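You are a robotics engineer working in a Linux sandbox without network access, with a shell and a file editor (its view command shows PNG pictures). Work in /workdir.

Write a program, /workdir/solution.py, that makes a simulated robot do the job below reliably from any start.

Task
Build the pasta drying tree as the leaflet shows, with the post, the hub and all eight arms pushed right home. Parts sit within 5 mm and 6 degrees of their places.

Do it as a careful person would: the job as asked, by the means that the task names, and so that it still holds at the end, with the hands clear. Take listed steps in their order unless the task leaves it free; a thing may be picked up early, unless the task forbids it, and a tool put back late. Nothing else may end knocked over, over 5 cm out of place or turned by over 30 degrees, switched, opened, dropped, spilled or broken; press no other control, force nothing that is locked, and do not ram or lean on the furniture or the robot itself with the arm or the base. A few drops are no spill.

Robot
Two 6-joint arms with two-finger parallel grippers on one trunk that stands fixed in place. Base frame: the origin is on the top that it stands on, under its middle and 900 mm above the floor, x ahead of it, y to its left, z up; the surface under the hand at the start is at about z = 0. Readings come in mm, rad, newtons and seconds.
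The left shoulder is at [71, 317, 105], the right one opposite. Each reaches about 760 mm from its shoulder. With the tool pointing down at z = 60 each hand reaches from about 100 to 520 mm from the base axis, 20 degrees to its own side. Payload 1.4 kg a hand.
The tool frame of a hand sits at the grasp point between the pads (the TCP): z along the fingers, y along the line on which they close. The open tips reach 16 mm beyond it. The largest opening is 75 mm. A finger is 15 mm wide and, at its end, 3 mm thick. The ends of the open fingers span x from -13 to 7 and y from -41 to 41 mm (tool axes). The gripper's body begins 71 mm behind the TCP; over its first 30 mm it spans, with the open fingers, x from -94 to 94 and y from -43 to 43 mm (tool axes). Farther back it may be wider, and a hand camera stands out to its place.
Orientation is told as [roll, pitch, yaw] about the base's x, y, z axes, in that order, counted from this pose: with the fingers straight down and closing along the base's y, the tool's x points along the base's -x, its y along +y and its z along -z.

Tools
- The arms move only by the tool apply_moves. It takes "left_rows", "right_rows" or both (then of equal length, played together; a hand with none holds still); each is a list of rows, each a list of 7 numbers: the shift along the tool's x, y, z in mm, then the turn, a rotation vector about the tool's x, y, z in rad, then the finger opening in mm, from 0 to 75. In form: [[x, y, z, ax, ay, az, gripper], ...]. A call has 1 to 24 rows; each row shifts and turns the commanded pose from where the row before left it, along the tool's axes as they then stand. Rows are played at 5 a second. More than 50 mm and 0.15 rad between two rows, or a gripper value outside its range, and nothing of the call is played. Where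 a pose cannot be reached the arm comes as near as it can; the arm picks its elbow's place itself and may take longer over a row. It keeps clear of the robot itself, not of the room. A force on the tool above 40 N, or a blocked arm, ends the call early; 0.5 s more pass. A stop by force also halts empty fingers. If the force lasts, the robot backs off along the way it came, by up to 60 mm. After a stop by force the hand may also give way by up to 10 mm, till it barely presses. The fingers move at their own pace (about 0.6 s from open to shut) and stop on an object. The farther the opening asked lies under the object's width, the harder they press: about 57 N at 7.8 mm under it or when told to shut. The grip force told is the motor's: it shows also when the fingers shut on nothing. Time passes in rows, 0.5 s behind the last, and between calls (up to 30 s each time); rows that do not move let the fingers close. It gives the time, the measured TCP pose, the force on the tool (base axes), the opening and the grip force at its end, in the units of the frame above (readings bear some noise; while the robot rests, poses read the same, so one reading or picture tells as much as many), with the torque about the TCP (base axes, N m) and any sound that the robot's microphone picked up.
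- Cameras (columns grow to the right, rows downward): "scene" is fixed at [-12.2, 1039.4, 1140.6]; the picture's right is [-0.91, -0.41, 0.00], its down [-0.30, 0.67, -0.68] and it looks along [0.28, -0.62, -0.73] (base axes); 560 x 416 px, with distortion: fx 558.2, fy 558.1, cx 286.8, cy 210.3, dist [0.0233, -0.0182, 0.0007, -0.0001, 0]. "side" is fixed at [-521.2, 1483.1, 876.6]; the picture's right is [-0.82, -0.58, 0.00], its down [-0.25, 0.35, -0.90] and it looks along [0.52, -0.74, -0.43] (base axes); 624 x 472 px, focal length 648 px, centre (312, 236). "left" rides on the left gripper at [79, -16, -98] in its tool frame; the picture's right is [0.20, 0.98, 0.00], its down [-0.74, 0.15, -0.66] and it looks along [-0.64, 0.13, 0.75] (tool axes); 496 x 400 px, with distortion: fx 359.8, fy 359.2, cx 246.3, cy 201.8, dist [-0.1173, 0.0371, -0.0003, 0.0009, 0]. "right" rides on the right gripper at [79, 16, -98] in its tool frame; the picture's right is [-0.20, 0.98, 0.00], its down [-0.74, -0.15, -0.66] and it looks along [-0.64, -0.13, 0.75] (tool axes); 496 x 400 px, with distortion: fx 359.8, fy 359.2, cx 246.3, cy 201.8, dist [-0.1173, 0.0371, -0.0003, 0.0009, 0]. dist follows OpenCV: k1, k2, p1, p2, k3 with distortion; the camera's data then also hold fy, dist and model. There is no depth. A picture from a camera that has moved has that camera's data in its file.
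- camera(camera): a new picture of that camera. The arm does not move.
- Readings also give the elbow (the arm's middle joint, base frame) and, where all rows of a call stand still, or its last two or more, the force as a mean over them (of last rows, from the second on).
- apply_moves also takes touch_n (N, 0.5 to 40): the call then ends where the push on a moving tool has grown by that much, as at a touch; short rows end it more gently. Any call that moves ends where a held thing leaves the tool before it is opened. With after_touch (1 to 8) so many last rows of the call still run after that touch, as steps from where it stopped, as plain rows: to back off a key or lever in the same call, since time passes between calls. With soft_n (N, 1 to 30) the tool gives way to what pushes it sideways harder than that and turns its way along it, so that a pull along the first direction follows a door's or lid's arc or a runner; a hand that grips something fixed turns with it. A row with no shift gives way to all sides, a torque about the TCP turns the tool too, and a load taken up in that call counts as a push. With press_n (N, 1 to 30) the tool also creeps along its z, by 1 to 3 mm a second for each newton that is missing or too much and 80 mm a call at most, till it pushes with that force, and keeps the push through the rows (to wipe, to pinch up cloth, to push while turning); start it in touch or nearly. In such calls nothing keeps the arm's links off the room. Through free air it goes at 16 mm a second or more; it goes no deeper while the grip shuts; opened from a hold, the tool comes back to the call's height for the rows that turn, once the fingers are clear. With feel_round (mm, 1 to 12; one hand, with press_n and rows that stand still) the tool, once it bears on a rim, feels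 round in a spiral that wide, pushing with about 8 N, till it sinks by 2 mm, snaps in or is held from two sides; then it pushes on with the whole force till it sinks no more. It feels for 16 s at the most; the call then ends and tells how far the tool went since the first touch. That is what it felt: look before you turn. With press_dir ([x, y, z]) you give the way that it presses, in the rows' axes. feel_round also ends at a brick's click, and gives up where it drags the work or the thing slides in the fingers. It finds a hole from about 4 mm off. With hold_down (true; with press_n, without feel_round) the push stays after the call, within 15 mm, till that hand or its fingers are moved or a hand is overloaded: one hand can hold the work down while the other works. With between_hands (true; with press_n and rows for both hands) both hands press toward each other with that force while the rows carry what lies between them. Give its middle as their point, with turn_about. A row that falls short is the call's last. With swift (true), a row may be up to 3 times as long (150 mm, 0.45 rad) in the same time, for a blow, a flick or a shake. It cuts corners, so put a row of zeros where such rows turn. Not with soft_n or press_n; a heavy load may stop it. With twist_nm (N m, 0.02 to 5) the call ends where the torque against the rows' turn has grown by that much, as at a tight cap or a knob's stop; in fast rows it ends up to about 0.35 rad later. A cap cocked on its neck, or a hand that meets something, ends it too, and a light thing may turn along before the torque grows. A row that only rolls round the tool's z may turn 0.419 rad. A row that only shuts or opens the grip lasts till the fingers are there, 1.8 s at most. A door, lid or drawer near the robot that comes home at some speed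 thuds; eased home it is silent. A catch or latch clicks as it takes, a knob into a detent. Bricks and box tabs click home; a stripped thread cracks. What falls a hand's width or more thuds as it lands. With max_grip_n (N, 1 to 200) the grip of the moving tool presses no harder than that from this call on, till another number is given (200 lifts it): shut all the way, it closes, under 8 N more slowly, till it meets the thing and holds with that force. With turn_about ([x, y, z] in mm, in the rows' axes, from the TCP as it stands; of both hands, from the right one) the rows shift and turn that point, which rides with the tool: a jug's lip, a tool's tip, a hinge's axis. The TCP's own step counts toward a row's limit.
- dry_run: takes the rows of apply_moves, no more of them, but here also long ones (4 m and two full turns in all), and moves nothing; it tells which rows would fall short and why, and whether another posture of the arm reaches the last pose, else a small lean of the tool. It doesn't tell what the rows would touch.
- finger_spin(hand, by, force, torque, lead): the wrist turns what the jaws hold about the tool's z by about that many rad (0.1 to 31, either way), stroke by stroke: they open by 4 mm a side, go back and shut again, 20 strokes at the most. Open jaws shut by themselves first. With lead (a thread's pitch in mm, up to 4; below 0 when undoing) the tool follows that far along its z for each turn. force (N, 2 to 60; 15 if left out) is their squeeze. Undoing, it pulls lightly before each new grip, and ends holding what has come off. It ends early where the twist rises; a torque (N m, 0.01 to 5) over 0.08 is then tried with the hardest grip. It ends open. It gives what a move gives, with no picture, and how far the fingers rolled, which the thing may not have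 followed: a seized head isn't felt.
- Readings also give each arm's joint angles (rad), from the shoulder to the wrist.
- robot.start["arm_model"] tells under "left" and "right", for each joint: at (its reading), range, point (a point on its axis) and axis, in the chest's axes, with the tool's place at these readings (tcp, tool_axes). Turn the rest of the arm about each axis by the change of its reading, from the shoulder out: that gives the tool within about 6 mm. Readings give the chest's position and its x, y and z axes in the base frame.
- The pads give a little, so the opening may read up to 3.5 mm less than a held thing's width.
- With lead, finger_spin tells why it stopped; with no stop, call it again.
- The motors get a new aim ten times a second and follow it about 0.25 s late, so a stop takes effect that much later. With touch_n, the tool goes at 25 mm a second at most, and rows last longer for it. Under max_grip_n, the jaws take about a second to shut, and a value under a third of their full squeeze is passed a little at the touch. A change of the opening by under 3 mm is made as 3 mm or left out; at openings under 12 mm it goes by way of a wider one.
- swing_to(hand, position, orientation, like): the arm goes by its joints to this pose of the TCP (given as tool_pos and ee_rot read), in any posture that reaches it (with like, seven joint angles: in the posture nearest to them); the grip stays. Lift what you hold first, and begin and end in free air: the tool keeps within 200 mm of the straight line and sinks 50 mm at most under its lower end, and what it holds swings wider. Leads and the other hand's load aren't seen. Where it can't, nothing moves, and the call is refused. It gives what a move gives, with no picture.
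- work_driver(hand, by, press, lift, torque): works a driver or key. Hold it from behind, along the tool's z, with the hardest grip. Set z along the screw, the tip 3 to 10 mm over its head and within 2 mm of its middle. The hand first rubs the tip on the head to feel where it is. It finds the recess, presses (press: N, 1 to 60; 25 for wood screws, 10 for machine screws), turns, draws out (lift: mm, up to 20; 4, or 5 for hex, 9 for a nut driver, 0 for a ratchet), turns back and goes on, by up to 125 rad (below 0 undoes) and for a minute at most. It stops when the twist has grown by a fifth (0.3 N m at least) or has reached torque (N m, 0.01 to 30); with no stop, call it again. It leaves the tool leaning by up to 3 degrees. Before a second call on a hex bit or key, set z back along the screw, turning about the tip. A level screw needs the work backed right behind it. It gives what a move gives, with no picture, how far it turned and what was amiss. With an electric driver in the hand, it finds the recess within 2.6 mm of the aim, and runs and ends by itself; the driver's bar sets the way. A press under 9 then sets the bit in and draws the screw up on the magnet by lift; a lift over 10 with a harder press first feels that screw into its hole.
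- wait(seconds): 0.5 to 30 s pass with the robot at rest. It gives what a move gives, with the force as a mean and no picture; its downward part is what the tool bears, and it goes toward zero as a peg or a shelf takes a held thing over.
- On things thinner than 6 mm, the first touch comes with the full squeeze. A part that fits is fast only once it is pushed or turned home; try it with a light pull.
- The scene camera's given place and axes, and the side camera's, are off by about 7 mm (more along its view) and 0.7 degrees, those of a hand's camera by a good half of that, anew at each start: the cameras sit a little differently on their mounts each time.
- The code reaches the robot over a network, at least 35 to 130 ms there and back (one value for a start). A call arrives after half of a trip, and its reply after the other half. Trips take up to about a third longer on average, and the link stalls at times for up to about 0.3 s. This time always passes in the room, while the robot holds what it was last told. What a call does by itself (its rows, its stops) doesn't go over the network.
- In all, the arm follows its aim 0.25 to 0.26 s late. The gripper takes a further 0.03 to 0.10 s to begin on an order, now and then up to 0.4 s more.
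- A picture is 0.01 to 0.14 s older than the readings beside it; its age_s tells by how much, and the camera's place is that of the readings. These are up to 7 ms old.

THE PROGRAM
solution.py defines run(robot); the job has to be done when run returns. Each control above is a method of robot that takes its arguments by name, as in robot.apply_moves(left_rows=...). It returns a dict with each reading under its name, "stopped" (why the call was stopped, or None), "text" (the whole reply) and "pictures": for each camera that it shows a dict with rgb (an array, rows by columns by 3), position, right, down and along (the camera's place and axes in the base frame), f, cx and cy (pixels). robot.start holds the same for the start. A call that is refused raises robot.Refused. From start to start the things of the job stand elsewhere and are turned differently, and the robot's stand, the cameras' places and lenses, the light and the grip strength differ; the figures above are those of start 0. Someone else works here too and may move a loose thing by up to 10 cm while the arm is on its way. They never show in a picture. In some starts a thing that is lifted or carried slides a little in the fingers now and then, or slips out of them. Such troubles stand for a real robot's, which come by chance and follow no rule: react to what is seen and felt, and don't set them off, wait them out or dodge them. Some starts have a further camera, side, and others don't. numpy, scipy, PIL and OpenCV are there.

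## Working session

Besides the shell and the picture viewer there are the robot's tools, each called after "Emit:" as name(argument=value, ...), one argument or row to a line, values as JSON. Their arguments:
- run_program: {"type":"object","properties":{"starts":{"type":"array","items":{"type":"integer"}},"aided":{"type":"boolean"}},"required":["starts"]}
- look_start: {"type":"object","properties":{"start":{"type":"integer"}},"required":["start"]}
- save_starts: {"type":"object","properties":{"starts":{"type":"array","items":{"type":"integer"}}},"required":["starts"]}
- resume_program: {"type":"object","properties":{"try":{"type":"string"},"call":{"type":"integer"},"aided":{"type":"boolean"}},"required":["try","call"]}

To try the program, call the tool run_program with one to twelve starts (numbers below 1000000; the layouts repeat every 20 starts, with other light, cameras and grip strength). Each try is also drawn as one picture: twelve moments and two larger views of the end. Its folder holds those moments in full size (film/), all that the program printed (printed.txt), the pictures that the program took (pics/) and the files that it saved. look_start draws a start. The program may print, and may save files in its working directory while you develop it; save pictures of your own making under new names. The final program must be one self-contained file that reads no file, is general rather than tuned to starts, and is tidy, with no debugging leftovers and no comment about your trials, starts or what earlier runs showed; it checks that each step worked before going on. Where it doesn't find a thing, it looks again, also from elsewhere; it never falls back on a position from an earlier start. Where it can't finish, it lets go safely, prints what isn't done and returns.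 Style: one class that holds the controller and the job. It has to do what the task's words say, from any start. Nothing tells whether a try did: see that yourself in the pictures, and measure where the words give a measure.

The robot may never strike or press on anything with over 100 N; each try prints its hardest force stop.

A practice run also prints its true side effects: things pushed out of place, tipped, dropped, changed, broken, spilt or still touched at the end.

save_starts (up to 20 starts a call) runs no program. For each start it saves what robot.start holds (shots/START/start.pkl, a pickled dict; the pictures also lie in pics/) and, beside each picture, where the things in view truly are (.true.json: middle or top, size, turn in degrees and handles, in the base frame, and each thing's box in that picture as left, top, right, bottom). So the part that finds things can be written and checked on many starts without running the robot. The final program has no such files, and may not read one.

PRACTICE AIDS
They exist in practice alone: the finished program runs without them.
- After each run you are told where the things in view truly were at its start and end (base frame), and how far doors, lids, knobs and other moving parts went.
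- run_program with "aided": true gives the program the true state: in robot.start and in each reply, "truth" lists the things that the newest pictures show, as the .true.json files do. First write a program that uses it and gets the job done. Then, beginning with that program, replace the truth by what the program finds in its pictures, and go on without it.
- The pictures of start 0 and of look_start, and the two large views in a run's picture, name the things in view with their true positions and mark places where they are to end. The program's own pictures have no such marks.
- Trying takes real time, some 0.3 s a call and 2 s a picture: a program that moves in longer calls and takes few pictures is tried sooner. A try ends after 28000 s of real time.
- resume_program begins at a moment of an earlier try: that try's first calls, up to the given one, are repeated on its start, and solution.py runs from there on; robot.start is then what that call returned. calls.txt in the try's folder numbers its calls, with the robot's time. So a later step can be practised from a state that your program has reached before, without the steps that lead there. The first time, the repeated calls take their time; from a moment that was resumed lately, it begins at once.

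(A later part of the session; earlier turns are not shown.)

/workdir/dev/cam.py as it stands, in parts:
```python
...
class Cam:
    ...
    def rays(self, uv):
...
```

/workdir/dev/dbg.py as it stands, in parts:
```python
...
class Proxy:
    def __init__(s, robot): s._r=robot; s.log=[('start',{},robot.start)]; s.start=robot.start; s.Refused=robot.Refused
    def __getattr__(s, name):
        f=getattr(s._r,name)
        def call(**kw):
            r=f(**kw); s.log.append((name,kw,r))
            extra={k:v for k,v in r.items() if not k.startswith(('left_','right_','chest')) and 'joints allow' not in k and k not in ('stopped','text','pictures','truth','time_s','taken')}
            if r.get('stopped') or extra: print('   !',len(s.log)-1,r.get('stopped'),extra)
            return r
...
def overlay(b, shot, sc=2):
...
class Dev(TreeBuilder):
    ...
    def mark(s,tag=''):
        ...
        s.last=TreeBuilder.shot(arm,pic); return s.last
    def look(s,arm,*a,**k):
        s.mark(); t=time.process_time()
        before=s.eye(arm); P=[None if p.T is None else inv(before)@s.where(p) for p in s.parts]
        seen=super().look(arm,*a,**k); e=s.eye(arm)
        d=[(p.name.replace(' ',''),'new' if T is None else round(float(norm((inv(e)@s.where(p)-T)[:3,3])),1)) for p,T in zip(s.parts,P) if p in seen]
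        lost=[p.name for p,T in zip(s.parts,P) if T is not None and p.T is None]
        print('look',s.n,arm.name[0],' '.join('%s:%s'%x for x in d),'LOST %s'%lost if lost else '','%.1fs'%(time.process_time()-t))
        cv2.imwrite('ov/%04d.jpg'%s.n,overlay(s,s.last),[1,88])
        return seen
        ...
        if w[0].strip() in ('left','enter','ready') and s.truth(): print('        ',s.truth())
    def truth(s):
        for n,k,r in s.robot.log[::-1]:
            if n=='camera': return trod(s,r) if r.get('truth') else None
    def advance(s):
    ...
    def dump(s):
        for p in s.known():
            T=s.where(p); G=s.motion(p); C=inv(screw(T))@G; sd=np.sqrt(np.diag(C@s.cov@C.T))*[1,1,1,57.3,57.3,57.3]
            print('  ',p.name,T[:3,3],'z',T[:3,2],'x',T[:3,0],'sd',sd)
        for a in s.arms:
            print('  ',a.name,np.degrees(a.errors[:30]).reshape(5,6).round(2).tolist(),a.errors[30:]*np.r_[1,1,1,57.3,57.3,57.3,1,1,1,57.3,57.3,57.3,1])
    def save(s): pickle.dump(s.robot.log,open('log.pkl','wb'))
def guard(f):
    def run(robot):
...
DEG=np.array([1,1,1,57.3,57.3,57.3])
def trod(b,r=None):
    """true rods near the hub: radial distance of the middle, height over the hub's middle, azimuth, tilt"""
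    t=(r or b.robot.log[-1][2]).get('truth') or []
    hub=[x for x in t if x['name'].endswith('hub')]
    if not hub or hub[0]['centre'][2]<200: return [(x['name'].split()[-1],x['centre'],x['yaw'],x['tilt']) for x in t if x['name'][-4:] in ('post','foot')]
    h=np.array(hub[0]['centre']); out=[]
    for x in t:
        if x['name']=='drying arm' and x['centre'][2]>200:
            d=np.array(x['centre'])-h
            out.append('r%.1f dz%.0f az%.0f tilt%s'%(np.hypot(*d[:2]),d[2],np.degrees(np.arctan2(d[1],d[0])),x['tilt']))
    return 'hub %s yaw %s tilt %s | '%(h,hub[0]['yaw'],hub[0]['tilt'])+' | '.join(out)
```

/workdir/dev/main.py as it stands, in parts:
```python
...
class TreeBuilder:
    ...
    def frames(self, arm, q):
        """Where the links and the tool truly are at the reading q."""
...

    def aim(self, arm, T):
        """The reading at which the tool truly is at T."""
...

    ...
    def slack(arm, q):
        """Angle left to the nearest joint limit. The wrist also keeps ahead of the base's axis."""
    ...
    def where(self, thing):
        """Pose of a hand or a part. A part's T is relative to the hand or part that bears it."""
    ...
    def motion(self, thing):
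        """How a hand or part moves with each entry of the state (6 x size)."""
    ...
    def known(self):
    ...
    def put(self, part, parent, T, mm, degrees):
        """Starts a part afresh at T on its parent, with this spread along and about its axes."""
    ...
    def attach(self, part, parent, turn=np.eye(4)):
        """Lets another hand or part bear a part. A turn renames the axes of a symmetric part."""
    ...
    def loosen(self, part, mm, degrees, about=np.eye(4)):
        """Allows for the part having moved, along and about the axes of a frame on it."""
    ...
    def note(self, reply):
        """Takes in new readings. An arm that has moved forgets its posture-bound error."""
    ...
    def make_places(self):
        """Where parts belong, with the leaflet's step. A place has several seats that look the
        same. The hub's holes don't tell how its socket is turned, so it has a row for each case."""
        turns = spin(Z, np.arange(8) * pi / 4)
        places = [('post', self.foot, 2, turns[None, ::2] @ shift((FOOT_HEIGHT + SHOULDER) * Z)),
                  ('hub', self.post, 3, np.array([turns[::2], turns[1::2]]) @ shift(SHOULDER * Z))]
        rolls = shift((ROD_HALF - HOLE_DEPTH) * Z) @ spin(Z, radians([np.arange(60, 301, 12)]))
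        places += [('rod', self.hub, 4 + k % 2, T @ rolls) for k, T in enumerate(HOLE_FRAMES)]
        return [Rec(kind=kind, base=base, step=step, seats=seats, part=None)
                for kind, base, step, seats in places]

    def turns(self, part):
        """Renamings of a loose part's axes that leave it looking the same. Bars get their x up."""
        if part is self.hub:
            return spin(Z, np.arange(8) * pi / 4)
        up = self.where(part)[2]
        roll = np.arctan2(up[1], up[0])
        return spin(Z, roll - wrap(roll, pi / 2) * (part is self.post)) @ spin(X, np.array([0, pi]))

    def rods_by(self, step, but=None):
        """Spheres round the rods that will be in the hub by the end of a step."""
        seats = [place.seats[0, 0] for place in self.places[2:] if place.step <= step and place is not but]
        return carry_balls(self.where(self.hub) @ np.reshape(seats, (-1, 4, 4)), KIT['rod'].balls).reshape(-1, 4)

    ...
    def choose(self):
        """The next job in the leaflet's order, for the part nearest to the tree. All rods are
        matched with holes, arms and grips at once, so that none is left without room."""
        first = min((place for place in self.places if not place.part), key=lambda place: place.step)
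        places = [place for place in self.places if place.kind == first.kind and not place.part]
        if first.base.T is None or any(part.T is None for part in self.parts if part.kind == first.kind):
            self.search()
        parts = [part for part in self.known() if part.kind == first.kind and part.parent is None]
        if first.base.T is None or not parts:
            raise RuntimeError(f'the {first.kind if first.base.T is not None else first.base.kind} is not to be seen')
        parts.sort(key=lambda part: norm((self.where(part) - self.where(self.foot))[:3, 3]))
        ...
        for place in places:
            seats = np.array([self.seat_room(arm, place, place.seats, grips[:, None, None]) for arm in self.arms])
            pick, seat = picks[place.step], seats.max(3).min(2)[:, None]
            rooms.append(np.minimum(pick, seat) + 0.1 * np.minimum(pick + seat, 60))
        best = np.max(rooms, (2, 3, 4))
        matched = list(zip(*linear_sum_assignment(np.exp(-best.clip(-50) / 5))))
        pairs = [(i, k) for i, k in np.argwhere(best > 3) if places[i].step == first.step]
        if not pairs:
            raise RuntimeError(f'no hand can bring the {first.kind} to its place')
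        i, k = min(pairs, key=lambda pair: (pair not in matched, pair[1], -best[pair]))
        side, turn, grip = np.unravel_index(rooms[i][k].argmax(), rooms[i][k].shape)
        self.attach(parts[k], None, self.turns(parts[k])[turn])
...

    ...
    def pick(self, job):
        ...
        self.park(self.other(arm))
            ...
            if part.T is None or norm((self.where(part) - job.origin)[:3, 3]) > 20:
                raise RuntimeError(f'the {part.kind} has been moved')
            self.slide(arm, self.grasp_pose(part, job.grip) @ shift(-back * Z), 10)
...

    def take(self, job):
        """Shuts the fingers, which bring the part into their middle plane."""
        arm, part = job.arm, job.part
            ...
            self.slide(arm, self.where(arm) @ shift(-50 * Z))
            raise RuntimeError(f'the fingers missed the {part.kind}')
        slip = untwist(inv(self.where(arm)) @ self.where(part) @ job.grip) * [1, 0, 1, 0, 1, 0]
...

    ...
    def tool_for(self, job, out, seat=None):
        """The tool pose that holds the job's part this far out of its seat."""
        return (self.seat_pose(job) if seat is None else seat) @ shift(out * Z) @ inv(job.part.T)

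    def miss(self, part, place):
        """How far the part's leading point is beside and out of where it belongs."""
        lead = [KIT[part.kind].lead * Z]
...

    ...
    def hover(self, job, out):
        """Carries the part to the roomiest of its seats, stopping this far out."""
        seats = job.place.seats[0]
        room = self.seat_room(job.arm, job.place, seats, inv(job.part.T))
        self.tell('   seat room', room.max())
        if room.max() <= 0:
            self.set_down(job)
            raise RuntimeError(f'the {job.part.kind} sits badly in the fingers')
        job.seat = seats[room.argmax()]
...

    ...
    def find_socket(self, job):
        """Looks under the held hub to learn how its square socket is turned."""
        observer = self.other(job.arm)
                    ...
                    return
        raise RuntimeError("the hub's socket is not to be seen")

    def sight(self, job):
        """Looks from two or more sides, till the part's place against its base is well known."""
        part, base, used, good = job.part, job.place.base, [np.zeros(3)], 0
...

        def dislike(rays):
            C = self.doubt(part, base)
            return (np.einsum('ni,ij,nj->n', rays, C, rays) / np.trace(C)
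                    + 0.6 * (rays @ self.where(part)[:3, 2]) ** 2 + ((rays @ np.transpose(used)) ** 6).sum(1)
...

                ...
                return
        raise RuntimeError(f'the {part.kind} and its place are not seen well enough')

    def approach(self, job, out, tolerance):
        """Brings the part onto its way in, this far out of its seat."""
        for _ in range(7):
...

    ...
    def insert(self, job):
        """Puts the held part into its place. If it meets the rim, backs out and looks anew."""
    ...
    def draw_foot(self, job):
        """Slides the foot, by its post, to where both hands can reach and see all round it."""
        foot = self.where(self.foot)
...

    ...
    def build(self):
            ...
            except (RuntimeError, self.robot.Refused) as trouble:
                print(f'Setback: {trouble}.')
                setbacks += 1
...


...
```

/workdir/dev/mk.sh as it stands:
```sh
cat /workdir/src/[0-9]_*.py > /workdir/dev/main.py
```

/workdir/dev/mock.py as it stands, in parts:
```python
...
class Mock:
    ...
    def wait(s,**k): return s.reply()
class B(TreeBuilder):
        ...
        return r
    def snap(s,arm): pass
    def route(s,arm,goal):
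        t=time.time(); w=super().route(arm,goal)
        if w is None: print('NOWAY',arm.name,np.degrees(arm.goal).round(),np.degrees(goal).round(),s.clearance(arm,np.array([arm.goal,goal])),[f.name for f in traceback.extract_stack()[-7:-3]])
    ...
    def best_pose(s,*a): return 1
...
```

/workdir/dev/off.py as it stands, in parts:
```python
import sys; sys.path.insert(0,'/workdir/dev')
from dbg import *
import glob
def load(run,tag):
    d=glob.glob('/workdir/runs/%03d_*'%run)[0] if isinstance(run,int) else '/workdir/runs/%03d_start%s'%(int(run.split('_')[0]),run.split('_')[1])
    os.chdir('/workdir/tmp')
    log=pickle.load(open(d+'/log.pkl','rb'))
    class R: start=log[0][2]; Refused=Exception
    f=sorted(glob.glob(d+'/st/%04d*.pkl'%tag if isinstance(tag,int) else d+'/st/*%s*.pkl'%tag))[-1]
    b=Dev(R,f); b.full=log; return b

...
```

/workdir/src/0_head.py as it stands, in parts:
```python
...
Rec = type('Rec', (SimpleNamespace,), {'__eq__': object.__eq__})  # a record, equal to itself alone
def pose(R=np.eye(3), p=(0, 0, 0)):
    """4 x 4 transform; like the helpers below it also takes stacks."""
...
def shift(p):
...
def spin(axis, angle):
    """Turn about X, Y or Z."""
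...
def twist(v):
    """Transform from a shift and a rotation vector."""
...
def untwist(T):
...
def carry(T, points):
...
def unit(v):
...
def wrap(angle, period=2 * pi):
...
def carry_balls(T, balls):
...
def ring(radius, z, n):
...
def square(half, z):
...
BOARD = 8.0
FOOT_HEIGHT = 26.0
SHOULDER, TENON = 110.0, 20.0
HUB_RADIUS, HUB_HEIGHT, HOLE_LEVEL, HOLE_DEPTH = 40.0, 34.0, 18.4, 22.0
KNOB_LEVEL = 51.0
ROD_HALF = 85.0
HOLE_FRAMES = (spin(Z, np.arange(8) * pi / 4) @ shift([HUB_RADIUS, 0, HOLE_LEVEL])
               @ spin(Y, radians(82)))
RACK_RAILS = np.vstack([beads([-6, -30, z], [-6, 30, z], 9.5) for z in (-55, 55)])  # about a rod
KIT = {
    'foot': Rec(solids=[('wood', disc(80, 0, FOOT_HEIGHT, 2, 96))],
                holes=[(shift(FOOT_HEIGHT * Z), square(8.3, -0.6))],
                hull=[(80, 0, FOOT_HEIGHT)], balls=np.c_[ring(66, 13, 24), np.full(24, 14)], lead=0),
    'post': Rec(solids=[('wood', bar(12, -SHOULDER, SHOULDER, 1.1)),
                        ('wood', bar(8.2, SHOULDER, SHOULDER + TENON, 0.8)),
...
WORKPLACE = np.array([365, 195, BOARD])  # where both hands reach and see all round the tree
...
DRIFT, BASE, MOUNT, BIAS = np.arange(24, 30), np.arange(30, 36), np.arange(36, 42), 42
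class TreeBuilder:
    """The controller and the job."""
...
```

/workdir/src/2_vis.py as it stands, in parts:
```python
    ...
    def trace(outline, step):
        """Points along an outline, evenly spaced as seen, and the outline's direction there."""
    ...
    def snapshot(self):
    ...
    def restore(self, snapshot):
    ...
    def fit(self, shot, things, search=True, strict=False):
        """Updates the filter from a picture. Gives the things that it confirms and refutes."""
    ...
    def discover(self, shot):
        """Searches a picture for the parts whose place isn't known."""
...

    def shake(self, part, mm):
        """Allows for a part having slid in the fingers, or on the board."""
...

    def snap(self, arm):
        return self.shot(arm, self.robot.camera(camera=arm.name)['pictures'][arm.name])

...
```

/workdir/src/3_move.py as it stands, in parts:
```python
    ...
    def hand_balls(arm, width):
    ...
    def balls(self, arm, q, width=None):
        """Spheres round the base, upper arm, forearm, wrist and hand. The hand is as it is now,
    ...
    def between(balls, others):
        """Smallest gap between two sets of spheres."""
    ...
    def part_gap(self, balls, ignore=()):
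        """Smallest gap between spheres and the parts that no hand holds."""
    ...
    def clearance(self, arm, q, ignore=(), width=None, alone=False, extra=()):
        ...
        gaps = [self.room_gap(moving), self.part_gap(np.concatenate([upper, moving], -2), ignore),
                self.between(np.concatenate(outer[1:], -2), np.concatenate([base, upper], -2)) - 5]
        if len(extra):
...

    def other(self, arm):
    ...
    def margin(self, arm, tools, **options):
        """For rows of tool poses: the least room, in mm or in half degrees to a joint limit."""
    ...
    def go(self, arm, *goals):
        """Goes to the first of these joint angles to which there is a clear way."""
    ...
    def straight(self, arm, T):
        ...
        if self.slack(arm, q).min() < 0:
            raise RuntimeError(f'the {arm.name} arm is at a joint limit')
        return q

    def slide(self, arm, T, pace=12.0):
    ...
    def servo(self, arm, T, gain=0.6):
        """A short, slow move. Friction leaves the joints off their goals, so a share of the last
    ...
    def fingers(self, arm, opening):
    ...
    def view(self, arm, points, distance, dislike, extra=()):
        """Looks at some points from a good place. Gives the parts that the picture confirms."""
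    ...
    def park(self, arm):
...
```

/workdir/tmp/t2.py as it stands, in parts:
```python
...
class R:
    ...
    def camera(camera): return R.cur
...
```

```bash
cd /workdir; cat > dev/ed.py <<'E'
def sub(f,a,b):
    f='/workdir/src/'+f; s=open(f).read(); assert s.count(a)==1,(f,s.count(a),a); open(f,'w').write(s.replace(a,b))
def cut(f,start,end,b):
    """replace from the line that holds start up to (not including) the one that holds end (None: end of file)"""
    f='/workdir/src/'+f; s=open(f).read(); assert s.count(start)==1,(f,s.count(start),start)
    i=s.rfind('\n',0,s.index(start))+1; j=len(s) if end is None else s.rfind('\n',0,s.index(end,i+len(start)))+1
    open(f,'w').write(s[:i]+b+s[j:])
E
python - <<'E'
import sys; sys.path.insert(0,'/workdir/dev')
from ed import *
cut('2_vis.py','    def shake(self, part, mm):',None,'''    def family(self, root):
        return [part for part in self.known() if self.root(part) is root]

    def shake(self, part, mm):
        """Allows for a part having slid in the fingers, on the board or in its seat."""
        if part.parent in self.arms:
            scale, frame = ([1, 0.05, 1], [0.15, 1.2, 0.15]), inv(part.T)
        elif part.parent is None:
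            scale, frame = ([1, 1, 0.02], [0.02, 0.02, 0.5]), pose(self.where(part)[:3, :3].T)
        else:
            scale, frame = ([0.05, 0.05, 1], [0.25, 0.25, 0.4]), shift(KIT[part.kind].lead * Z)
        self.loosen(part, *mm * np.array(scale), frame)

    def forget(self, part):
        part.last, part.T, part.parent, part.absent = self.where(part)[:3, 3], None, None, 0

    def snap(self, arm):
        return self.shot(arm, self.robot.camera(camera=arm.name)['pictures'][arm.name])

    def refit(self, shot, root, refuted):
        """Seeks refuted parts close by, with those they are joined to. Gives the parts it confirms."""
        family, before = self.family(root), self.snapshot()
        for mm in (5, 12) if root.parent or len(family) > 1 else (6,):
            for part in family:
                self.shake(part, mm if part is root or part in refuted else mm / 5)
            found = self.fit(shot, family)[0]
            if any(part in found for part in refuted):
                return found
            self.restore(before)
        return []

    def look(self, arm):
        """Takes a picture, updates all that it shows, and gives the parts that it confirms.
        A part that isn't where it was is sought close by; a loose one is else forgotten."""
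        shot, before = self.snap(arm), self.snapshot()
        seen, refuted = self.fit(shot, self.known())
        if len(refuted) > 1:  # more likely the camera is off than that all these have moved
            after = self.snapshot()
            self.restore(before)
            self.cov[arm.slots[DRIFT], arm.slots[DRIFT]] += radians(0.6) ** 2
            found, missed = self.fit(shot, self.known())
            if len(found) > len(seen):
                seen, refuted = found, missed
            else:
                self.restore(after)
        for root in [part for part in self.parts if part in map(self.root, refuted)]:
            seen += self.refit(shot, root, refuted)
        for part in self.known():
            part.absent = 0 if part in seen else part.absent + (part in refuted)
            if part.absent and part.parent is None and self.family(part) == [part]:
                self.forget(part)
        missing = [part for part in self.parts if part.T is None]
        self.discover(shot)
        return seen + [part for part in missing if part.T is not None]

''')
sub('3_move.py',"np.concatenate([base, upper], -2)) - 5]","np.concatenate([base, upper], -2)) - 12]")
E
cat > src/4_job.py <<'E'

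    # ---------------------------------------------------------------- finding the parts

    def scan(self, arm, patches):
        """Looks down on patches of the bench, as long as some part is missing."""
        if arm.held:
            return
        for x, y in patches:
            if len(self.known()) < len(self.parts):
                points = [[x + dx, y + dy, 20] for dx in (-150, -70, 0, 70, 150) for dy in (-55, 0, 55)]
                self.view(arm, points, 310, lambda rays: np.arccos(-rays[:, 2]))
        self.park(arm)

    def survey(self):
        """Finds the parts, and with them the errors of both arms and the extent of the bench."""
        for arm in self.arms:
            self.fit(self.shot(arm, self.robot.start['pictures'][arm.name]), [arm])
        for arm in self.arms:
            self.slide(arm, shift([-30, -np.sign(arm.links[0][1, 3]) * 30, 20]) @ self.where(arm), 25)
        self.scan(self.left, [(375, y) for y in (540, 420, 300, 180)])
        self.scan(self.right, [(375, y) for y in (230, 110, -10, -130)])
        self.search()
        rods = np.array([self.where(rod)[:3, 3] for rod in self.rods if rod.T is not None and self.racked(rod)])
        if len(rods) > 4:
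            self.bench = np.array([[0, rods[:, 1].min() - 115],
                                   [np.median(rods[:, 0]) + ROD_HALF + 30, rods[:, 1].max() + 115]])

    def racked(self, part):
        return part.kind == 'rod' and self.where(part)[2, 3] > BOARD + 11

    def search(self):
        """Looks for missing parts round their last places, then all over, from new places each time."""
        for part in self.parts:
            if part.T is None and part.last is not None:
                arm = min(self.arms, key=lambda arm: (bool(arm.held), norm(arm.links[0][:3, 3] - part.last)))
                self.scan(arm, [(min(part.last[0], 400), part.last[1] + dy) for dy in (0, -90, 90)])
        for x in (400, 280):
            aside = self.rng.uniform(-50, 50)
            self.scan(self.left, [(x, y + aside) for y in range(600, 150, -110)])
            self.scan(self.right, [(x, y + aside) for y in range(-170, 280, 110)])

    def require(self, *parts):
        """Makes sure that the places of these parts are known."""
        if any(part.T is None for part in parts):
            self.search()
        for part in parts:
            if part.T is None:
                raise RuntimeError(f'the {part.kind} is not to be seen')

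    # ---------------------------------------------------------------- choosing what comes next

    def make_places(self):
        """Where parts belong, with the leaflet's step. A place has several seats that look the
        same. The hub's holes don't tell how its socket is turned, so it has a row for each case."""
        turns = spin(Z, np.arange(8) * pi / 4)
        places = [('post', self.foot, 2, turns[None, ::2] @ shift((FOOT_HEIGHT + SHOULDER) * Z)),
                  ('hub', self.post, 3, np.array([turns[::2], turns[1::2]]) @ shift(SHOULDER * Z))]
        rolls = spin(Z, radians([[180 + turn for turn in sorted(range(-120, 121, 12), key=abs)]]))
        places += [('rod', self.hub, 4 + k % 2, T @ shift((ROD_HALF - HOLE_DEPTH) * Z) @ rolls)
                   for k, T in enumerate(HOLE_FRAMES)]
        return [Rec(kind=kind, base=base, step=step, seats=seats, part=None, home=False, pushes=0)
                for kind, base, step, seats in places]

    def turns(self, part):
        """Renamings of a loose part's axes that leave it looking the same. Bars get their x up."""
        if part is self.hub:
            return spin(Z, np.arange(8) * pi / 4)
        up = self.where(part)[2]
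        roll = np.arctan2(up[1], up[0])
        return spin(Z, roll - wrap(roll, pi / 2) * (part is self.post)) @ spin(X, np.array([0, pi]))

    def rods_by(self, step, but=None):
        """Spheres round the rods that will be in the hub by the end of a step."""
        seats = [place.seats[0, 0] for place in self.places[2:] if place.step <= step and place is not but]
        return carry_balls(self.where(self.hub) @ np.array(seats), KIT['rod'].balls).reshape(-1, 4) if seats else ()

    def grasp_pose(self, part, grips):
        """Tool poses for grips on a part, raised where the fingertips would touch the ground."""
        tools = self.where(part) @ grips
        ground = min(BOARD, self.where(part)[2, 3] - 6) + 1.5
        tips = carry(tools, square(1, 16) * [6.5, KIT[part.kind].opening / 2, 1])[..., 2].min(-1)
        return shift((ground - tips).clip(0)[..., None] * Z) @ tools

    def pick_room(self, arm, part, step):
        """Room for taking a loose part up, for each of its turns and grips. Grasps that are like
        one that has failed come last."""
        kit, turns = KIT[part.kind], self.turns(part)
        tools = self.grasp_pose(part, turns[:, None] @ kit.grips)
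        loose = [other for other in self.known() if other.parent is None and other.kind == 'rod']
        room = self.margin(arm, np.stack([tools, tools @ shift(-70 * Z), shift(60 * Z) @ tools], -3),
                           ignore=loose + [part], width=kit.opening, alone=True, extra=self.rods_by(step))
        hand = self.hand_balls(arm, kit.opening)
        hands = carry_balls(tools, hand)
        close = np.minimum(self.part_gap(hands, [part]), self.part_gap(hands[..., hand[:, 2] < -70, :]) - 8)
        if self.racked(part):
            close = np.minimum(close, self.between(hands, carry_balls(self.where(part) @ turns[0], RACK_RAILS)))
        room = np.minimum(room, 15 * close)
        for T in self.shunned:
            like = norm((tools - T)[..., :3, :] * [50, 50, 50, 1], axis=(-1, -2)) < 25
            room[like] = np.minimum(room[like], 3 + room[like] / 10)
        return room

    def seat_room(self, arm, place, seats, grips, back=35):
        """Room for putting a part in and drawing the hand back, for these seats and grips."""
        kit, seats = KIT[place.kind], self.where(place.base) @ seats
        stops = [seats @ shift(out * Z) @ grips for out in (-kit.give, kit.depth + 14)]
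        room = self.margin(arm, np.stack(stops + [seats @ grips @ shift(-back * Z)], -3), width=kit.width + 22,
                           ignore=[place.part, place.base if place.kind == 'hub' else None], alone=True,
                           extra=self.rods_by(place.step, place))
        if place.kind == 'rod':  # close to its own shoulder, the other hand can hardly watch
            apart = norm((seats - self.other(arm).links[0])[..., :2, 3], axis=-1)
            room = np.minimum(room, (apart / 2 - 110).clip(5))
        return room

    def choose(self):
        """The next job in the leaflet's order, for the part nearest to the tree. All rods are
        matched with holes, arms and grips at once, so that none is left without room."""
        first = min((place for place in self.places if not place.part), key=lambda place: place.step)
        places = [place for place in self.places if place.kind == first.kind and not place.part]
        if any(part.T is None for part in self.parts if part.kind == first.kind):
            self.search()
        self.require(first.base)
        parts = [part for part in self.known() if part.kind == first.kind and part.parent is None]
        if not parts:
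            raise RuntimeError(f'there is no {first.kind} to be seen')
        parts.sort(key=lambda part: norm((self.where(part) - self.where(self.foot))[:3, 3]))
        grips = KIT[first.kind].grips
        picks = {step: np.array([[self.pick_room(arm, part, 0 if (part, step) == (parts[0], first.step) else step)
                                  for arm in self.arms] for part in parts])
                 for step in {place.step for place in places}}
        rooms = []
        for place in places:
            seats = np.array([self.seat_room(arm, place, place.seats, grips[:, None, None]) for arm in self.arms])
            pick, seat = picks[place.step], seats.max(3).min(2)[:, None]
            rooms.append(np.minimum(pick, seat) + 0.1 * np.minimum(pick + seat, 60))
        best = np.max(rooms, (2, 3, 4))
        matched = list(zip(*linear_sum_assignment(np.exp(-best.clip(-50) / 5))))
        pairs = [(i, k) for i, k in np.argwhere(best > 3) if places[i].step == first.step]
        if not pairs:
            raise RuntimeError(f'no hand can bring the {first.kind} to its place')
        i, k = min(pairs, key=lambda pair: (pair not in matched, pair[1], -best[pair]))
        side, turn, grip = np.unravel_index(rooms[i][k].argmax(), rooms[i][k].shape)
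        self.attach(parts[k], None, self.turns(parts[k])[turn])
        self.tell('job', parts[k].kind, self.parts.index(parts[k]), self.where(parts[k])[:3, 3], 'place', self.places.index(places[i]), self.arms[side].name, grips[grip][:3, 3], grips[grip][:3, 2], grips[grip][2, 0].round(2), best[i, k].round(1))
        return Rec(part=parts[k], place=places[i], arm=self.arms[side], grip=grips[grip], seat=None, setbacks=0)

    def choose_again(self, place):
        """The job of pushing a part home that stands out of its seat."""
        part, grips = place.part, KIT[place.kind].grips
        rooms = np.array([self.seat_room(arm, place, place.seats[0], grips[:, None], 70) for arm in self.arms])
        if rooms.max() < 3:
            raise RuntimeError(f'no hand can get at the {part.kind} to push it home')
        side, grip, seat = np.unravel_index(rooms.argmax(), rooms.shape)
        self.attach(part, place.base, spin(Z, untwist(inv(part.T) @ place.seats[0, seat])[5]))
        self.tell('job again', part.kind, self.places.index(place), self.arms[side].name, rooms.max())
        return Rec(part=part, place=place, arm=self.arms[side], grip=grips[grip], seat=place.seats[0, seat],
                   setbacks=0)

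    def tell(self, *words):
        pass

    # ---------------------------------------------------------------- picking

    def pick(self, job):
        """Takes the job's part, looking twice on the way that it is still there, and lifts a loose one."""
        arm, part, kit, start = job.arm, job.part, KIT[job.part.kind], self.where(job.part)
        loose = part.parent is None
        self.park(self.other(arm))
        self.fingers(arm, kit.opening if loose else kit.width + 22)
        self.go(arm, self.aim(arm, self.grasp_pose(part, job.grip) @ shift(-70 * Z)))
        for back in (28, 4):
            self.look(arm)
            if part.T is None or norm((self.where(part) - start)[:3] * [60, 60, 60, 1]) > 22:
                raise RuntimeError(f'the {part.kind} has been moved')
            self.slide(arm, self.grasp_pose(part, job.grip) @ shift(-back * Z), 10)
        self.servo(arm, self.grasp_pose(part, job.grip))
        if loose:
            part.origin, job.grasp = self.where(part), self.where(arm)
        self.take(job)
        if loose:
            self.slide(arm, shift(60 * Z) @ self.where(arm))
            self.shake(part, 1)
            self.look(arm)

    def take(self, job):
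        """Shuts the fingers, which bring the part into their middle plane."""
        arm, part, opening = job.arm, job.part, job.arm.grip
        self.fingers(arm, 0)
        if abs(arm.width - KIT[part.kind].width + 1) > 3:
            self.shunned.append(self.where(arm))
            self.fingers(arm, opening)
            self.slide(arm, self.where(arm) @ shift(-50 * Z))
            self.shake(part, 3)
            self.look(arm)
            raise RuntimeError(f'the fingers missed the {part.kind}')
        slip = untwist(inv(self.where(arm)) @ self.where(part) @ job.grip) * [1, 0, 1, 0, 1, 0]
        self.put(part, arm, twist(slip) @ inv(job.grip), 0, 0)
        self.loosen(part, [2, 0.25, 2], [0.6, 2, 0.6], about=job.grip)
        arm.held, job.place.part = part, None

    def set_down(self, job):
        """Lays the held part where it was taken from, or as near to that as there is room."""
        arm, part, seats = job.arm, job.part, job.place.seats[0]
        if hasattr(job, 'grasp'):
            self.shunned.append(job.grasp)
        ways = np.c_[60 * np.mgrid[-2:2, -2:3].reshape(2, -1).T, np.zeros(20)]
        spots = shift(ways)[:, None] @ part.origin @ inv(seats[0]) @ seats
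        tools = spots @ inv(part.T)
        room = np.minimum(self.margin(arm, shift(np.outer([30, 50], Z)) @ tools[..., None, :, :], alone=True),
                          2 * self.part_gap(carry_balls(spots, KIT[part.kind].balls)))
        best = np.unravel_index((room.clip(None, 12) - norm(ways, axis=1)[:, None] / 100 - tools[..., 2, 2]).argmax(), room.shape)
        self.park(self.other(arm))
        self.go(arm, self.aim(arm, shift(50 * Z) @ tools[best]))
        self.look(arm)
        self.slide(arm, shift(8 * Z) @ spots[best] @ inv(part.T), 8)
        self.servo(arm, shift(Z) @ spots[best] @ inv(part.T))
        self.fingers(arm, KIT[part.kind].opening)
        arm.held = self.job = None
        self.put(part, None, spots[best], 3, 3)
        self.slide(arm, self.where(arm) @ shift(-60 * Z))
        self.look(arm)

    # ---------------------------------------------------------------- lining up

    def seat_pose(self, job):
        return self.where(job.place.base) @ job.seat

    def tool_for(self, job, out):
        """The tool pose that holds the job's part this far out of its seat."""
        return self.seat_pose(job) @ shift(out * Z) @ inv(job.part.T)

    def miss(self, part, place):
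        """How far the part's leading point is beside and out of where it belongs."""
        lead = [KIT[part.kind].lead * Z]
        return (carry(inv(self.where(place.base) @ place.seats[0, 0]) @ self.where(part), lead) - lead)[0]

    def doubt(self, part, base, weights):
        """Covariance of the part's leading point against the base, weighted along the part's axes."""
        G, T = self.motion(part) - self.motion(base), self.where(part)
        J = G[:3] + np.cross(G[3:].T, carry(T, [KIT[part.kind].lead * Z])).T
        J = T[:3, :3] * weights @ T[:3, :3].T @ J
        return J @ self.cov @ J.T

    def hover(self, job, out):
        """Carries the part to the roomiest of its seats, stopping this far out."""
        self.require(job.place.base)
        seats = job.place.seats[0]
        room = self.seat_room(job.arm, job.place, seats, inv(job.part.T))
        self.tell('   seat room', room.max())
        if room.max() <= 0:
            self.set_down(job)
            raise RuntimeError(f'the {job.part.kind} sits badly in the fingers')
        job.seat = seats[room.argmax()]
        self.park(self.other(job.arm))
        self.go(job.arm, self.aim(job.arm, self.tool_for(job, out)))

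    def watch(self, arm, part, base, dislike, extra=()):
        """Has a free hand look at a part and its base."""
        marks = {'post': ([-130, -100, -30, 40], ring(80, FOOT_HEIGHT, 6), 310),
                 'hub': ([0, 0, 20, 40, 60], np.outer([40, 90, 130], Z), 190),
                 'rod': ([-80, -55, 55, 85, 88], ring(HUB_RADIUS, 17, 5), 235)}
        levels, points, distance = marks[part.kind]
        own = np.vstack([np.outer(levels, Z)] + [ring(HUB_RADIUS, 0, 4)] * (part is self.hub))
        points = np.vstack([carry(self.where(part), own), carry(self.where(base), points)])
        return self.view(arm, points, distance, dislike, extra)

    def assist(self, job, dislike):
        """Has the other hand watch the job, out of the way that the working hand is to take."""
        way = [self.tool_for(job, 0), self.tool_for(job, 0) @ shift(-35 * Z), self.tool_for(job, 30)]
        extra = np.concatenate(self.balls(job.arm, self.aim(job.arm, np.array(way)))[2:], 1).reshape(-1, 4)
        base = self.where(job.place.base)
        seen = self.watch(self.other(job.arm), job.part, job.place.base, dislike, extra)
        if job.place.base.T is None or norm((self.where(job.place.base) - base)[:3] * [20, 20, 20, 1]) > 25:
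            raise RuntimeError(f'the {job.place.base.kind} has been moved')
        return seen

    def find_socket(self, job):
        """Looks under the held hub to learn how its square socket is turned."""
        for _ in range(4):
            if self.hub in self.assist(job, lambda rays: 3 * abs(rays[:, 2] - 0.62)):
                poses = self.hub.T @ spin(Z, np.array([0, pi / 4]))
                lead = self.best_pose(self.snap(self.other(job.arm)), self.hub, poses)
                self.tell('   socket', lead)
                if lead > 0.012:
                    return
        raise RuntimeError("the hub's socket is not to be seen")

    def sight(self, job):
        """Looks from two or more sides, till the part's place against its base is well known."""
        part, base, used, good = job.part, job.place.base, [np.zeros(3)], 0
        low, high = {'post': (-0.7, -0.35), 'hub': (-0.05, 0.5), 'rod': (-1, 0.6)}[part.kind]

        def dislike(rays):
            C = self.doubt(part, base, [1, 1, 0.5])
            return (np.einsum('ni,ij,nj->n', rays, C, rays) / np.trace(C)
                    + 0.6 * (rays @ self.where(part)[:3, 2]) ** 2 + ((rays @ np.transpose(used)) ** 6).sum(1)
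                    + 4 * abs(rays[:, 2] - rays[:, 2].clip(low, high)))

        for k in range(6):
            seen = self.assist(job, dislike)
            used.append(unit(self.seat_pose(job)[:3, 3] - self.eye(self.other(job.arm))[:3, 3]))
            good += part in seen and base in seen
            spread = np.sqrt(np.linalg.eigvalsh(self.doubt(part, base, [1, 1, 0.5])).max())
            self.tell('   sight', used[-1], good, round(spread, 2), self.miss(part, job.place))
            if good >= 2 and spread < 0.5 + 0.1 * k and part in seen and base in seen:
                return
        raise RuntimeError(f'the {part.kind} and its place are not seen well enough')

    def approach(self, job, out, tolerance):
        """Brings the part onto its way in, this far out of its seat."""
        for _ in range(7):
            self.servo(job.arm, self.tool_for(job, out))
            if norm(self.miss(job.part, job.place)[:2]) < tolerance:
                break

    def line_up(self, job):
        """Brings the held part right in front of its seat."""
        arm, part, kit = job.arm, job.part, KIT[job.part.kind]
        if part is self.hub:
            self.hover(job, kit.hover + 13)
            self.find_socket(job)
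        self.hover(job, kit.hover)
        self.shake(part, 1.5)
        self.look(arm)
        self.sight(job)
        self.slide(arm, self.tool_for(job, kit.depth + 16), 8)
        self.approach(job, kit.depth + 8, 1.5)
        self.shake(part, 0.5)
        for eye in (self.other(arm), arm):
            self.look(eye)
            if job.place.base.T is None or part.absent:
                raise RuntimeError(f'the {part.kind} or its place has shifted')
        self.approach(job, kit.depth + 3.5, 0.7)
        self.tell('   ready', self.miss(part, job.place))

    # ---------------------------------------------------------------- putting in

    def engaged(self, job):
        """Whether the held part's leading end is in its seat, or against the rim."""
        if job.seat is None or job.place.base.T is None:
            return False
        miss = self.miss(job.part, job.place)
        return norm(miss[:2]) < 15 and -15 < miss[2] < KIT[job.part.kind].depth + 1

    def wiggle(self, job, out, size=1.0):
        """Moves the part along its seat's axis till it is this far out, swaying it in a figure of
        eight. The tree is so light that a part which rubs would tip it over rather than slide."""
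        arm, seat = job.arm, self.seat_pose(job)
        start = (inv(seat) @ self.frames(arm, arm.goal)[6] @ job.part.T)[2, 3]
        cycles = max(round(abs(out - start) / 3.2), 3)
        t = np.arange(1, 8 * cycles + 1) / 8
        sway = size * np.c_[2.5 * np.sin(2 * pi * t), 2 * np.sin(pi * t), 0 * t]
        sway = sway @ (self.where(job.place.base) @ job.place.seats[0, 0])[:3, :3].T
        q = self.aim(arm, shift(sway) @ seat @ shift(np.outer(start + (out - start) * t / cycles, Z))
                     @ inv(job.part.T))
        if self.slack(arm, q).min() < 0:
            raise RuntimeError(f'the {arm.name} arm is at a joint limit')
        arm.goal = q[-1]
        self.play(arm, np.clip(np.vstack([q, q[-1]]) + arm.trim, *arm.limits + [[0.004], [-0.004]]))

    def lag(self, job):
        """How far the part is out of its seat while it leans on the tree. The filter isn't told."""
        before, tree = self.snapshot(), self.family(self.foot)
        for part in tree[:3]:
            self.loosen(part, 2 if part is self.foot else 0.2, 1.5, shift(KIT[part.kind].lead * Z))
        self.loosen(job.part, [1.5, 1.5, 1], 1)
        seen = self.fit(self.snap(self.other(job.arm)), tree + [job.part])[0]
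        lag = self.miss(job.part, job.place)
        self.restore(before)
        self.tell('   lag', lag, self.miss(job.part, job.place), job.part in seen, job.place.base in seen)
        return lag[2]

    def enter(self, job):
        """Pushes the part past the rim, then right home, and tells whether it went."""
        kit = KIT[job.part.kind]
        for out, limit in ((kit.depth - 7 - kit.give, kit.depth - 5), (-kit.give, 2.5)):
            if self.miss(job.part, job.place)[2] > out + 3:
                self.wiggle(job, out)
                if self.lag(job) > limit:
                    self.wiggle(job, out - 2, 1.4)
                    if self.lag(job) > limit + 1:
                        return False
        self.slide(job.arm, self.tool_for(job, -1), 4)
        return True

    def back_out(self, job):
        self.wiggle(job, KIT[job.part.kind].depth + 8)
        self.settle(4)

    def settle(self, mm):
        """After a push the tree stands upright again, but may have slid, and turned in its joints."""
        self.shake(self.foot, mm)
        for place in self.places[:2]:
            if place.home:
                play = wrap(untwist(inv(place.seats[0, 0]) @ place.part.T)[5], pi / 2).clip(-0.03, 0.03)
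                self.put(place.part, place.base, place.seats[0, 0] @ spin(Z, play), 0, 0)
                self.loosen(place.part, 0.3, [0.35, 0.35, 1], shift(KIT[place.kind].lead * Z))

    def draw_foot(self, job):
        """Slides the foot, by its post, to where both hands can reach and see all round it."""
        foot = self.where(self.foot)
        ways = np.c_[np.mgrid[-100:151:10, -150:151:10].reshape(2, -1).T, np.zeros(26 * 31)]
        for way in ways[np.argsort(norm(foot[:3, 3] + ways - WORKPLACE, axis=1) + norm(ways, axis=1) / 10)]:
            if norm(way) < 15:
                return
            steps = shift(np.outer([0.2, 0.4, 0.6, 0.8, 1], way))
            rims = carry_balls(steps @ foot, KIT['foot'].balls)
            if (self.part_gap(rims, [self.foot]).min() > min(self.part_gap(rims[0], [self.foot]) - 1, 35)
                    and self.part_gap(rims[-1], [self.foot]) > 15 and rims[-1, :, 0].max() < self.bench[1, 0] - 40
                    and self.margin(job.arm, steps @ self.where(job.arm), width=55, ignore=[self.foot],
                                    alone=True) > 8):
                break
        self.park(self.other(job.arm))
        self.foot.T = shift(way) @ self.foot.T
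        self.shake(self.foot, 4)
        self.slide(job.arm, self.tool_for(job, 0), 3)

    def let_go(self, job):
        """Leaves the part in its seat and draws the hand back."""
        arm, part, place, kit = job.arm, job.part, job.place, KIT[job.part.kind]
        arm.held, place.part, self.job = None, part, None
        place.pushes += 1
        lead, droop = shift((kit.lead + 10) * Z), DROOP * (part.kind == 'rod')
        self.put(part, place.base, place.seats[0, 0] @ lead @ spin(Y, -droop) @ inv(lead), 0, 0)
        self.loosen(part, 0.3, [1.2, 1.2, 0] if droop else [0.4, 0.4, 1], lead)
        self.settle(1.5)
        self.fingers(arm, kit.width + 22)
        self.slide(arm, self.where(arm) @ shift(-35 * Z), 6)

    # ---------------------------------------------------------------- checking

    def inspect(self, places):
        """Looks till it is known how deep the parts sit in these places. A part that is gone is
        forgotten. One that stands out gets another push, which is the job that this gives."""
        used, confirmed = [np.zeros(3)], []

        def spread(place):
            return np.sqrt(np.trace(self.doubt(place.part, place.base, Z))) + (place.part not in confirmed)

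        def dislike(rays):
            return (2 * (rays @ self.where(worst.part)[:3, 2]) ** 2 + ((rays @ np.transpose(used)) ** 6).sum(1)
                    + 2 * abs(rays[:, 2] - rays[:, 2].clip(-0.4 if worst.kind == 'post' else -1, 0.7)))

        for place in places:
            self.loosen(place.part, 3 * Z, 0)
        arms = sorted(self.arms, key=lambda arm: norm(self.eye(arm)[:3, 3] - self.where(places[0].part)[:3, 3]))
        for k in range(5 + len(places)):
            worst, arm = max(places, key=spread), arms[(k + 1) % 2]
            if spread(worst) < 0.8:
                break
            confirmed += self.watch(arm, worst.part, worst.base, dislike) if k else self.look(arm)
            used.append(unit(self.where(worst.part)[:3, 3] - self.eye(arm)[:3, 3]))
        job = None
        for place in places:
            out = self.miss(place.part, place)[2]
            self.tell('   inspect', self.places.index(place), k, round(out, 1), round(spread(place), 2), place.part.absent)
            if place.part.absent > 2 and not place.base.absent:
                self.forget(place.part)
                place.part = None
            elif out < 2:
                place.home = True
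            elif place.pushes < 4:
                job = job or self.choose_again(place)
            elif out < 5:
                place.home = True
            else:
                raise RuntimeError(f'the {place.kind} does not go right home')
        return job

    # ---------------------------------------------------------------- the whole job

    def advance(self):
        """Checks the parts put in last, or brings one more part into its place."""
        unchecked = [place for place in self.places if place.part and not place.home]
        if unchecked and not self.job:
            self.job = self.inspect(unchecked)
            return
        job = self.job = self.job or self.choose()
        if not job.arm.held:
            self.pick(job)
            if self.engaged(job):
                self.sight(job)
        for _ in range(3):
            if not self.engaged(job):
                if job.setbacks > 2:
                    return self.set_down(job)
                self.line_up(job)
            if self.enter(job):
                if job.part is self.post:
                    self.draw_foot(job)
                return self.let_go(job)
            self.back_out(job)
        raise RuntimeError(f'the {job.part.kind} does not go in')

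    def recover(self):
        """After a setback: sees whether the part is still in the fingers."""
        self.note(self.robot.wait(seconds=1))
        job = self.job
        if job and job.arm.held and job.arm.width < KIT[job.part.kind].width - 5:
            if self.engaged(job):
                return self.let_go(job)
            self.forget(job.part)
            job.arm.held = None
        if job and job.arm.held:
            job.setbacks += 1
        else:
            self.job = None

    def attempt(self, step, *arguments):
        """Runs a step. If that goes wrong, it tells so and clears up."""
        for action in (lambda: step(*arguments), self.recover):
            try:
                return action()
            except (RuntimeError, ValueError, self.robot.Refused) as trouble:
                print(f'Setback: {trouble}.')

    def work(self):
        """Goes on till all parts are home, or nothing more has been gained for some time."""
        most, idle = 0, 0
        while (count := sum(place.home for place in self.places)) < len(self.places) and idle < 14:
            most, idle = max(count, most), (idle + 1) * (count <= most)
            self.attempt(self.advance)

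    def free_hands(self):
        if self.job and self.job.arm.held:
            (self.let_go if self.engaged(self.job) else self.set_down)(self.job)
        for arm in self.arms:
            self.park(arm)

    def build(self):
        self.attempt(self.survey)
        self.work()
        if all(place.home for place in self.places):
            for place in self.places[2:]:  # the later rods may have shaken earlier ones loose
                place.home = False
            self.work()
        for _ in range(3):
            self.attempt(self.free_hands)
        undone = [place.kind for place in self.places if not place.home]
        if undone:
            print('Not home: ' + ', '.join(f'{undone.count(kind)} x {kind}' for kind in KIT if kind in undone) + '.')


def run(robot):
    TreeBuilder(robot).build()
E
python - <<'E'
import sys; sys.path.insert(0,'/workdir/dev')
from ed import *
sub('0_head.py',"ROD_HALF = 85.0\n","ROD_HALF = 85.0\nDROOP = radians(2.8)  # of a rod that rests in its hole\n")
E
sh dev/mk.sh
python - <<'E'
s=open('/workdir/dev/dbg.py').read()
s=s.replace("def __init__(s, robot): s._r=robot; s.log=[('start',{},robot.start)]; s.start=robot.start; s.Refused=robot.Refused",
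"def __init__(s, robot):\n        s._r=robot; s.log=[('start',{},robot.start)]; s.start=robot.start; s.Refused=robot.Refused; s.f=open('log.pkl','wb'); pickle.dump(s.log[0],s.f)")
s=s.replace("r=f(**kw); s.log.append((name,kw,r))","r=f(**kw); pickle.dump((name,kw,{**r,'pictures':{c:{**p,'rgb':None} for c,p in (r.get('pictures') or {}).items()}}),s.f); s.f.flush(); s.log.append((name,kw,{k:v for k,v in r.items() if k not in('pictures','text')}))")
s=s.replace("    def save(s): pickle.dump(s.robot.log,open('log.pkl','wb'))\n","    def save(s): pass\n")
i=s.index("    def look(s,arm,*a,**k):"); j=s.index("    def truth(s):")
s=s[:i]+'''    def nm(s,p): return p.kind+str(s.parts.index(p)) if p.kind=='rod' else p.kind
    def look(s,arm,*a,**k):
        s.mark(); t=time.process_time()
        before=s.eye(arm); P=[None if p.T is None else inv(before)@s.where(p) for p in s.parts]
        snap=s.snapshot(); ab=[p.absent for p in s.parts]
        seen=super().look(arm,*a,**k); e=s.eye(arm)
        d=[(s.nm(p),'new' if T is None else round(float(norm((inv(e)@s.where(p)-T)[:3,3])),1)) for p,T in zip(s.parts,P) if p in seen]
        lost=[s.nm(p) for p,T in zip(s.parts,P) if T is not None and p.T is None]
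        ab=[s.nm(p) for p,a in zip(s.parts,ab) if p.absent>a]
        step=np.zeros(s.size); use=np.zeros(s.size,bool)
        for a,e0 in zip(s.arms,snap[1]): step[a.slots]=a.errors-e0; use[a.slots]=True
        for p,T in zip(s.parts,snap[2]):
            if T is not None and p.T is not None: step[p.slots]=untwist(inv(T)@p.T); use[p.slots]=True
        C=snap[0][np.ix_(use,use)]; sd=np.sqrt(np.diag(C))+1e-4; Ci=np.linalg.inv(C/np.outer(sd,sd)+1e-7*np.eye(len(sd)))
        chi=step[use]/sd@Ci@(step[use]/sd); dof=np.trace(Ci@((C-s.cov[np.ix_(use,use)])/np.outer(sd,sd)))
        print('look',s.n,arm.name[0],' '.join('%s:%s'%x for x in d),'LOST %s'%lost if lost else '','ABSENT %s'%ab if ab else '','chi %.0f/%.1f'%(chi,dof),'%.1fs'%(time.process_time()-t))
        cv2.imwrite('ov/%04d.jpg'%s.n,overlay(s,s.last,1.5),[1,85]); s.spy()
        return seen
    def spy(s):
        """tells when a loose part has truly moved"""
        r=s.robot.log[-1][2]; old=s.__dict__.setdefault('spied',[])
        for x in r.get('truth') or []:
            if x['name'].startswith('drying') and 'leaflet' not in x['name'] and x['centre'][2]<60:
                if not any(n==x['name'] and norm(np.subtract(c,x['centre']))<8 for n,c in old):
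                    old.append((x['name'],x['centre']))
                    if len(old)>11: print('   TRUE new place',x['name'],x['centre'],x.get('yaw'),x.get('tilt'))
    def tell(s,*w):
        print(*w)
        if w[0].strip() in ('inspect','lag','ready') and s.truth(): print('        ',s.truth(s.job.place if s.job else s.places[w[1]]))
'''+s[j:]
s=s.replace('''    def truth(s):
        for n,k,r in s.robot.log[::-1]:
            if n=='camera': return trod(s,r) if r.get('truth') else None''','''    def truth(s,place=None):
        for n,k,r in s.robot.log[::-1]:
            if n=='camera': return trod(s,r,(s.where(s.hub)@place.seats[0,0])[:3,3] if place and place.kind=='rod' else None) if r.get('truth') else None''')
s=s.replace("def trod(b,r=None):","def trod(b,r=None,near=None):").replace("if x['name']=='drying arm' and x['centre'][2]>200:","if x['name']=='drying arm' and x['centre'][2]>200 and (near is None or norm(near-x['centre'])<55):")
s=s.replace("p.name,T[:3,3]","s.nm(p),T[:3,3]")
open('/workdir/dev/dbg.py','w').write(s)
s=open('/workdir/dev/off.py').read()
s=s.replace("log=pickle.load(open(d+'/log.pkl','rb'))","log=readlog(d)")
s=s.replace("def load(run,tag):",'''def readlog(d):
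    f=open(d+'/log.pkl','rb'); L=[]
    try:
        while True: L.append(pickle.load(f))
    except EOFError: pass
    return L[0] if isinstance(L[0],list) else L
def pic(b,n):
    """the shot of call n"""
    name,p=list(b.full[n][2]['pictures'].items())[0]
    return b.shot(getattr(b,name),{**p,'rgb':cv2.imread(glob.glob(b.dir+'/pics/%03d_%s.png'%(n,name))[0])[:,:,::-1]})
def load(run,tag):''').replace("b.full=log;","b.full=log; b.dir=d;")
open('/workdir/dev/off.py','w').write(s)
s=open('/workdir/dev/mock.py').read()
s=s.replace("    def snap(s,arm): pass\n","    def snap(s,arm): pass\n    def lag(s,job): return 0\n")
open('/workdir/dev/mock.py','w').write(s)
E
export OMP_NUM_THREADS=1; time python dev/mock.py "[8]" job,inspect 2>&1 | tail -40
```

```text
job post 1 [310. 120.  20.] place 0 right [ 6.5  0.  30. ] [-0.92  0.   -0.38] -0.92 19.1
   inspect 0 1 0.0 0.0 0
job hub 2 [404. 416.   8.] place 1 left [ 0.  0. 53.] [ 0.76  0.1  -0.64] -0.77 35.6
   inspect 1 1 0.0 0.0 0
job rod 7 [370.  44.  24.] place 6 left [  5.   0. -12.] [-0.71  0.   -0.71] 0.71 22.3
   inspect 6 1 0.0 0.0 0
job rod 8 [370.   0.  24.] place 8 right [ 5.  0. 36.] [-0.71  0.   -0.71] 0.71 23.7
   inspect 8 1 0.0 0.0 0
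job rod 4 [370. 538.  24.] place 4 left [ 5.  0. 12.] [-0.87  0.   -0.5 ] 0.87 21.4
   inspect 4 1 0.0 0.0 0
job rod 6 [370. 626.  24.] place 2 left [5. 0. 0.] [-0.92  0.    0.38] -0.92 18.0
   inspect 2 1 0.0 0.0 0
job rod 9 [370. -44.  24.] place 9 right [ 5.  0. 24.] [-0.97  0.    0.26] -0.97 11.0
   inspect 9 1 0.0 0.0 0
job rod 10 [370. -88.  24.] place 7 right [ 5.  0. 36.] [-0.71  0.   -0.71] 0.71 23.0
   inspect 7 1 0.0 0.0 0
job rod 3 [370. 494.  24.] place 3 left [ 5.  0. 24.] [-0.97  0.    0.26] -0.97 18.5
   slow route 6
   inspect 3 1 0.0 0.0 0
job rod 5 [370. 582.  24.] place 5 left [  5.   0. -12.] [-0.71  0.   -0.71] 0.71 21.7
   slow route 4
   inspect 5 1 0.0 0.0 0
   inspect 2 1 0.0 0.0 0
   inspect 3 1 0.0 0.0 0
   inspect 4 1 0.0 0.0 0
   inspect 5 1 0.0 0.0 0
   inspect 6 1 0.0 0.0 0
   inspect 7 1 0.0 0.0 0
   inspect 8 1 0.0 0.0 0
   inspect 9 1 0.0 0.0 0
START 8 done 10 calls 256 rows 3007 looks 92 cpu 81 [365. 200.]
real	1m21.838s
user	1m20.272s
sys	0m1.212s
```

```bash
cd /workdir; sh dev/mk.sh; cat > dev/full.py <<'E'
import os
os.environ['OMP_NUM_THREADS']=os.environ['OPENBLAS_NUM_THREADS']='1'
import sys; sys.path.insert(0,'/workdir/dev')
from dbg import *
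@guard
def run(robot,box):
    b=Dev(robot); box.append(b); b.build()
E
cp dev/full.py solution.py; python -c "import sys; sys.path.insert(0,'/workdir'); import solution; print('ok')"; ls runs | tail -2
```

```text
ok
027_start1
028_start1
```

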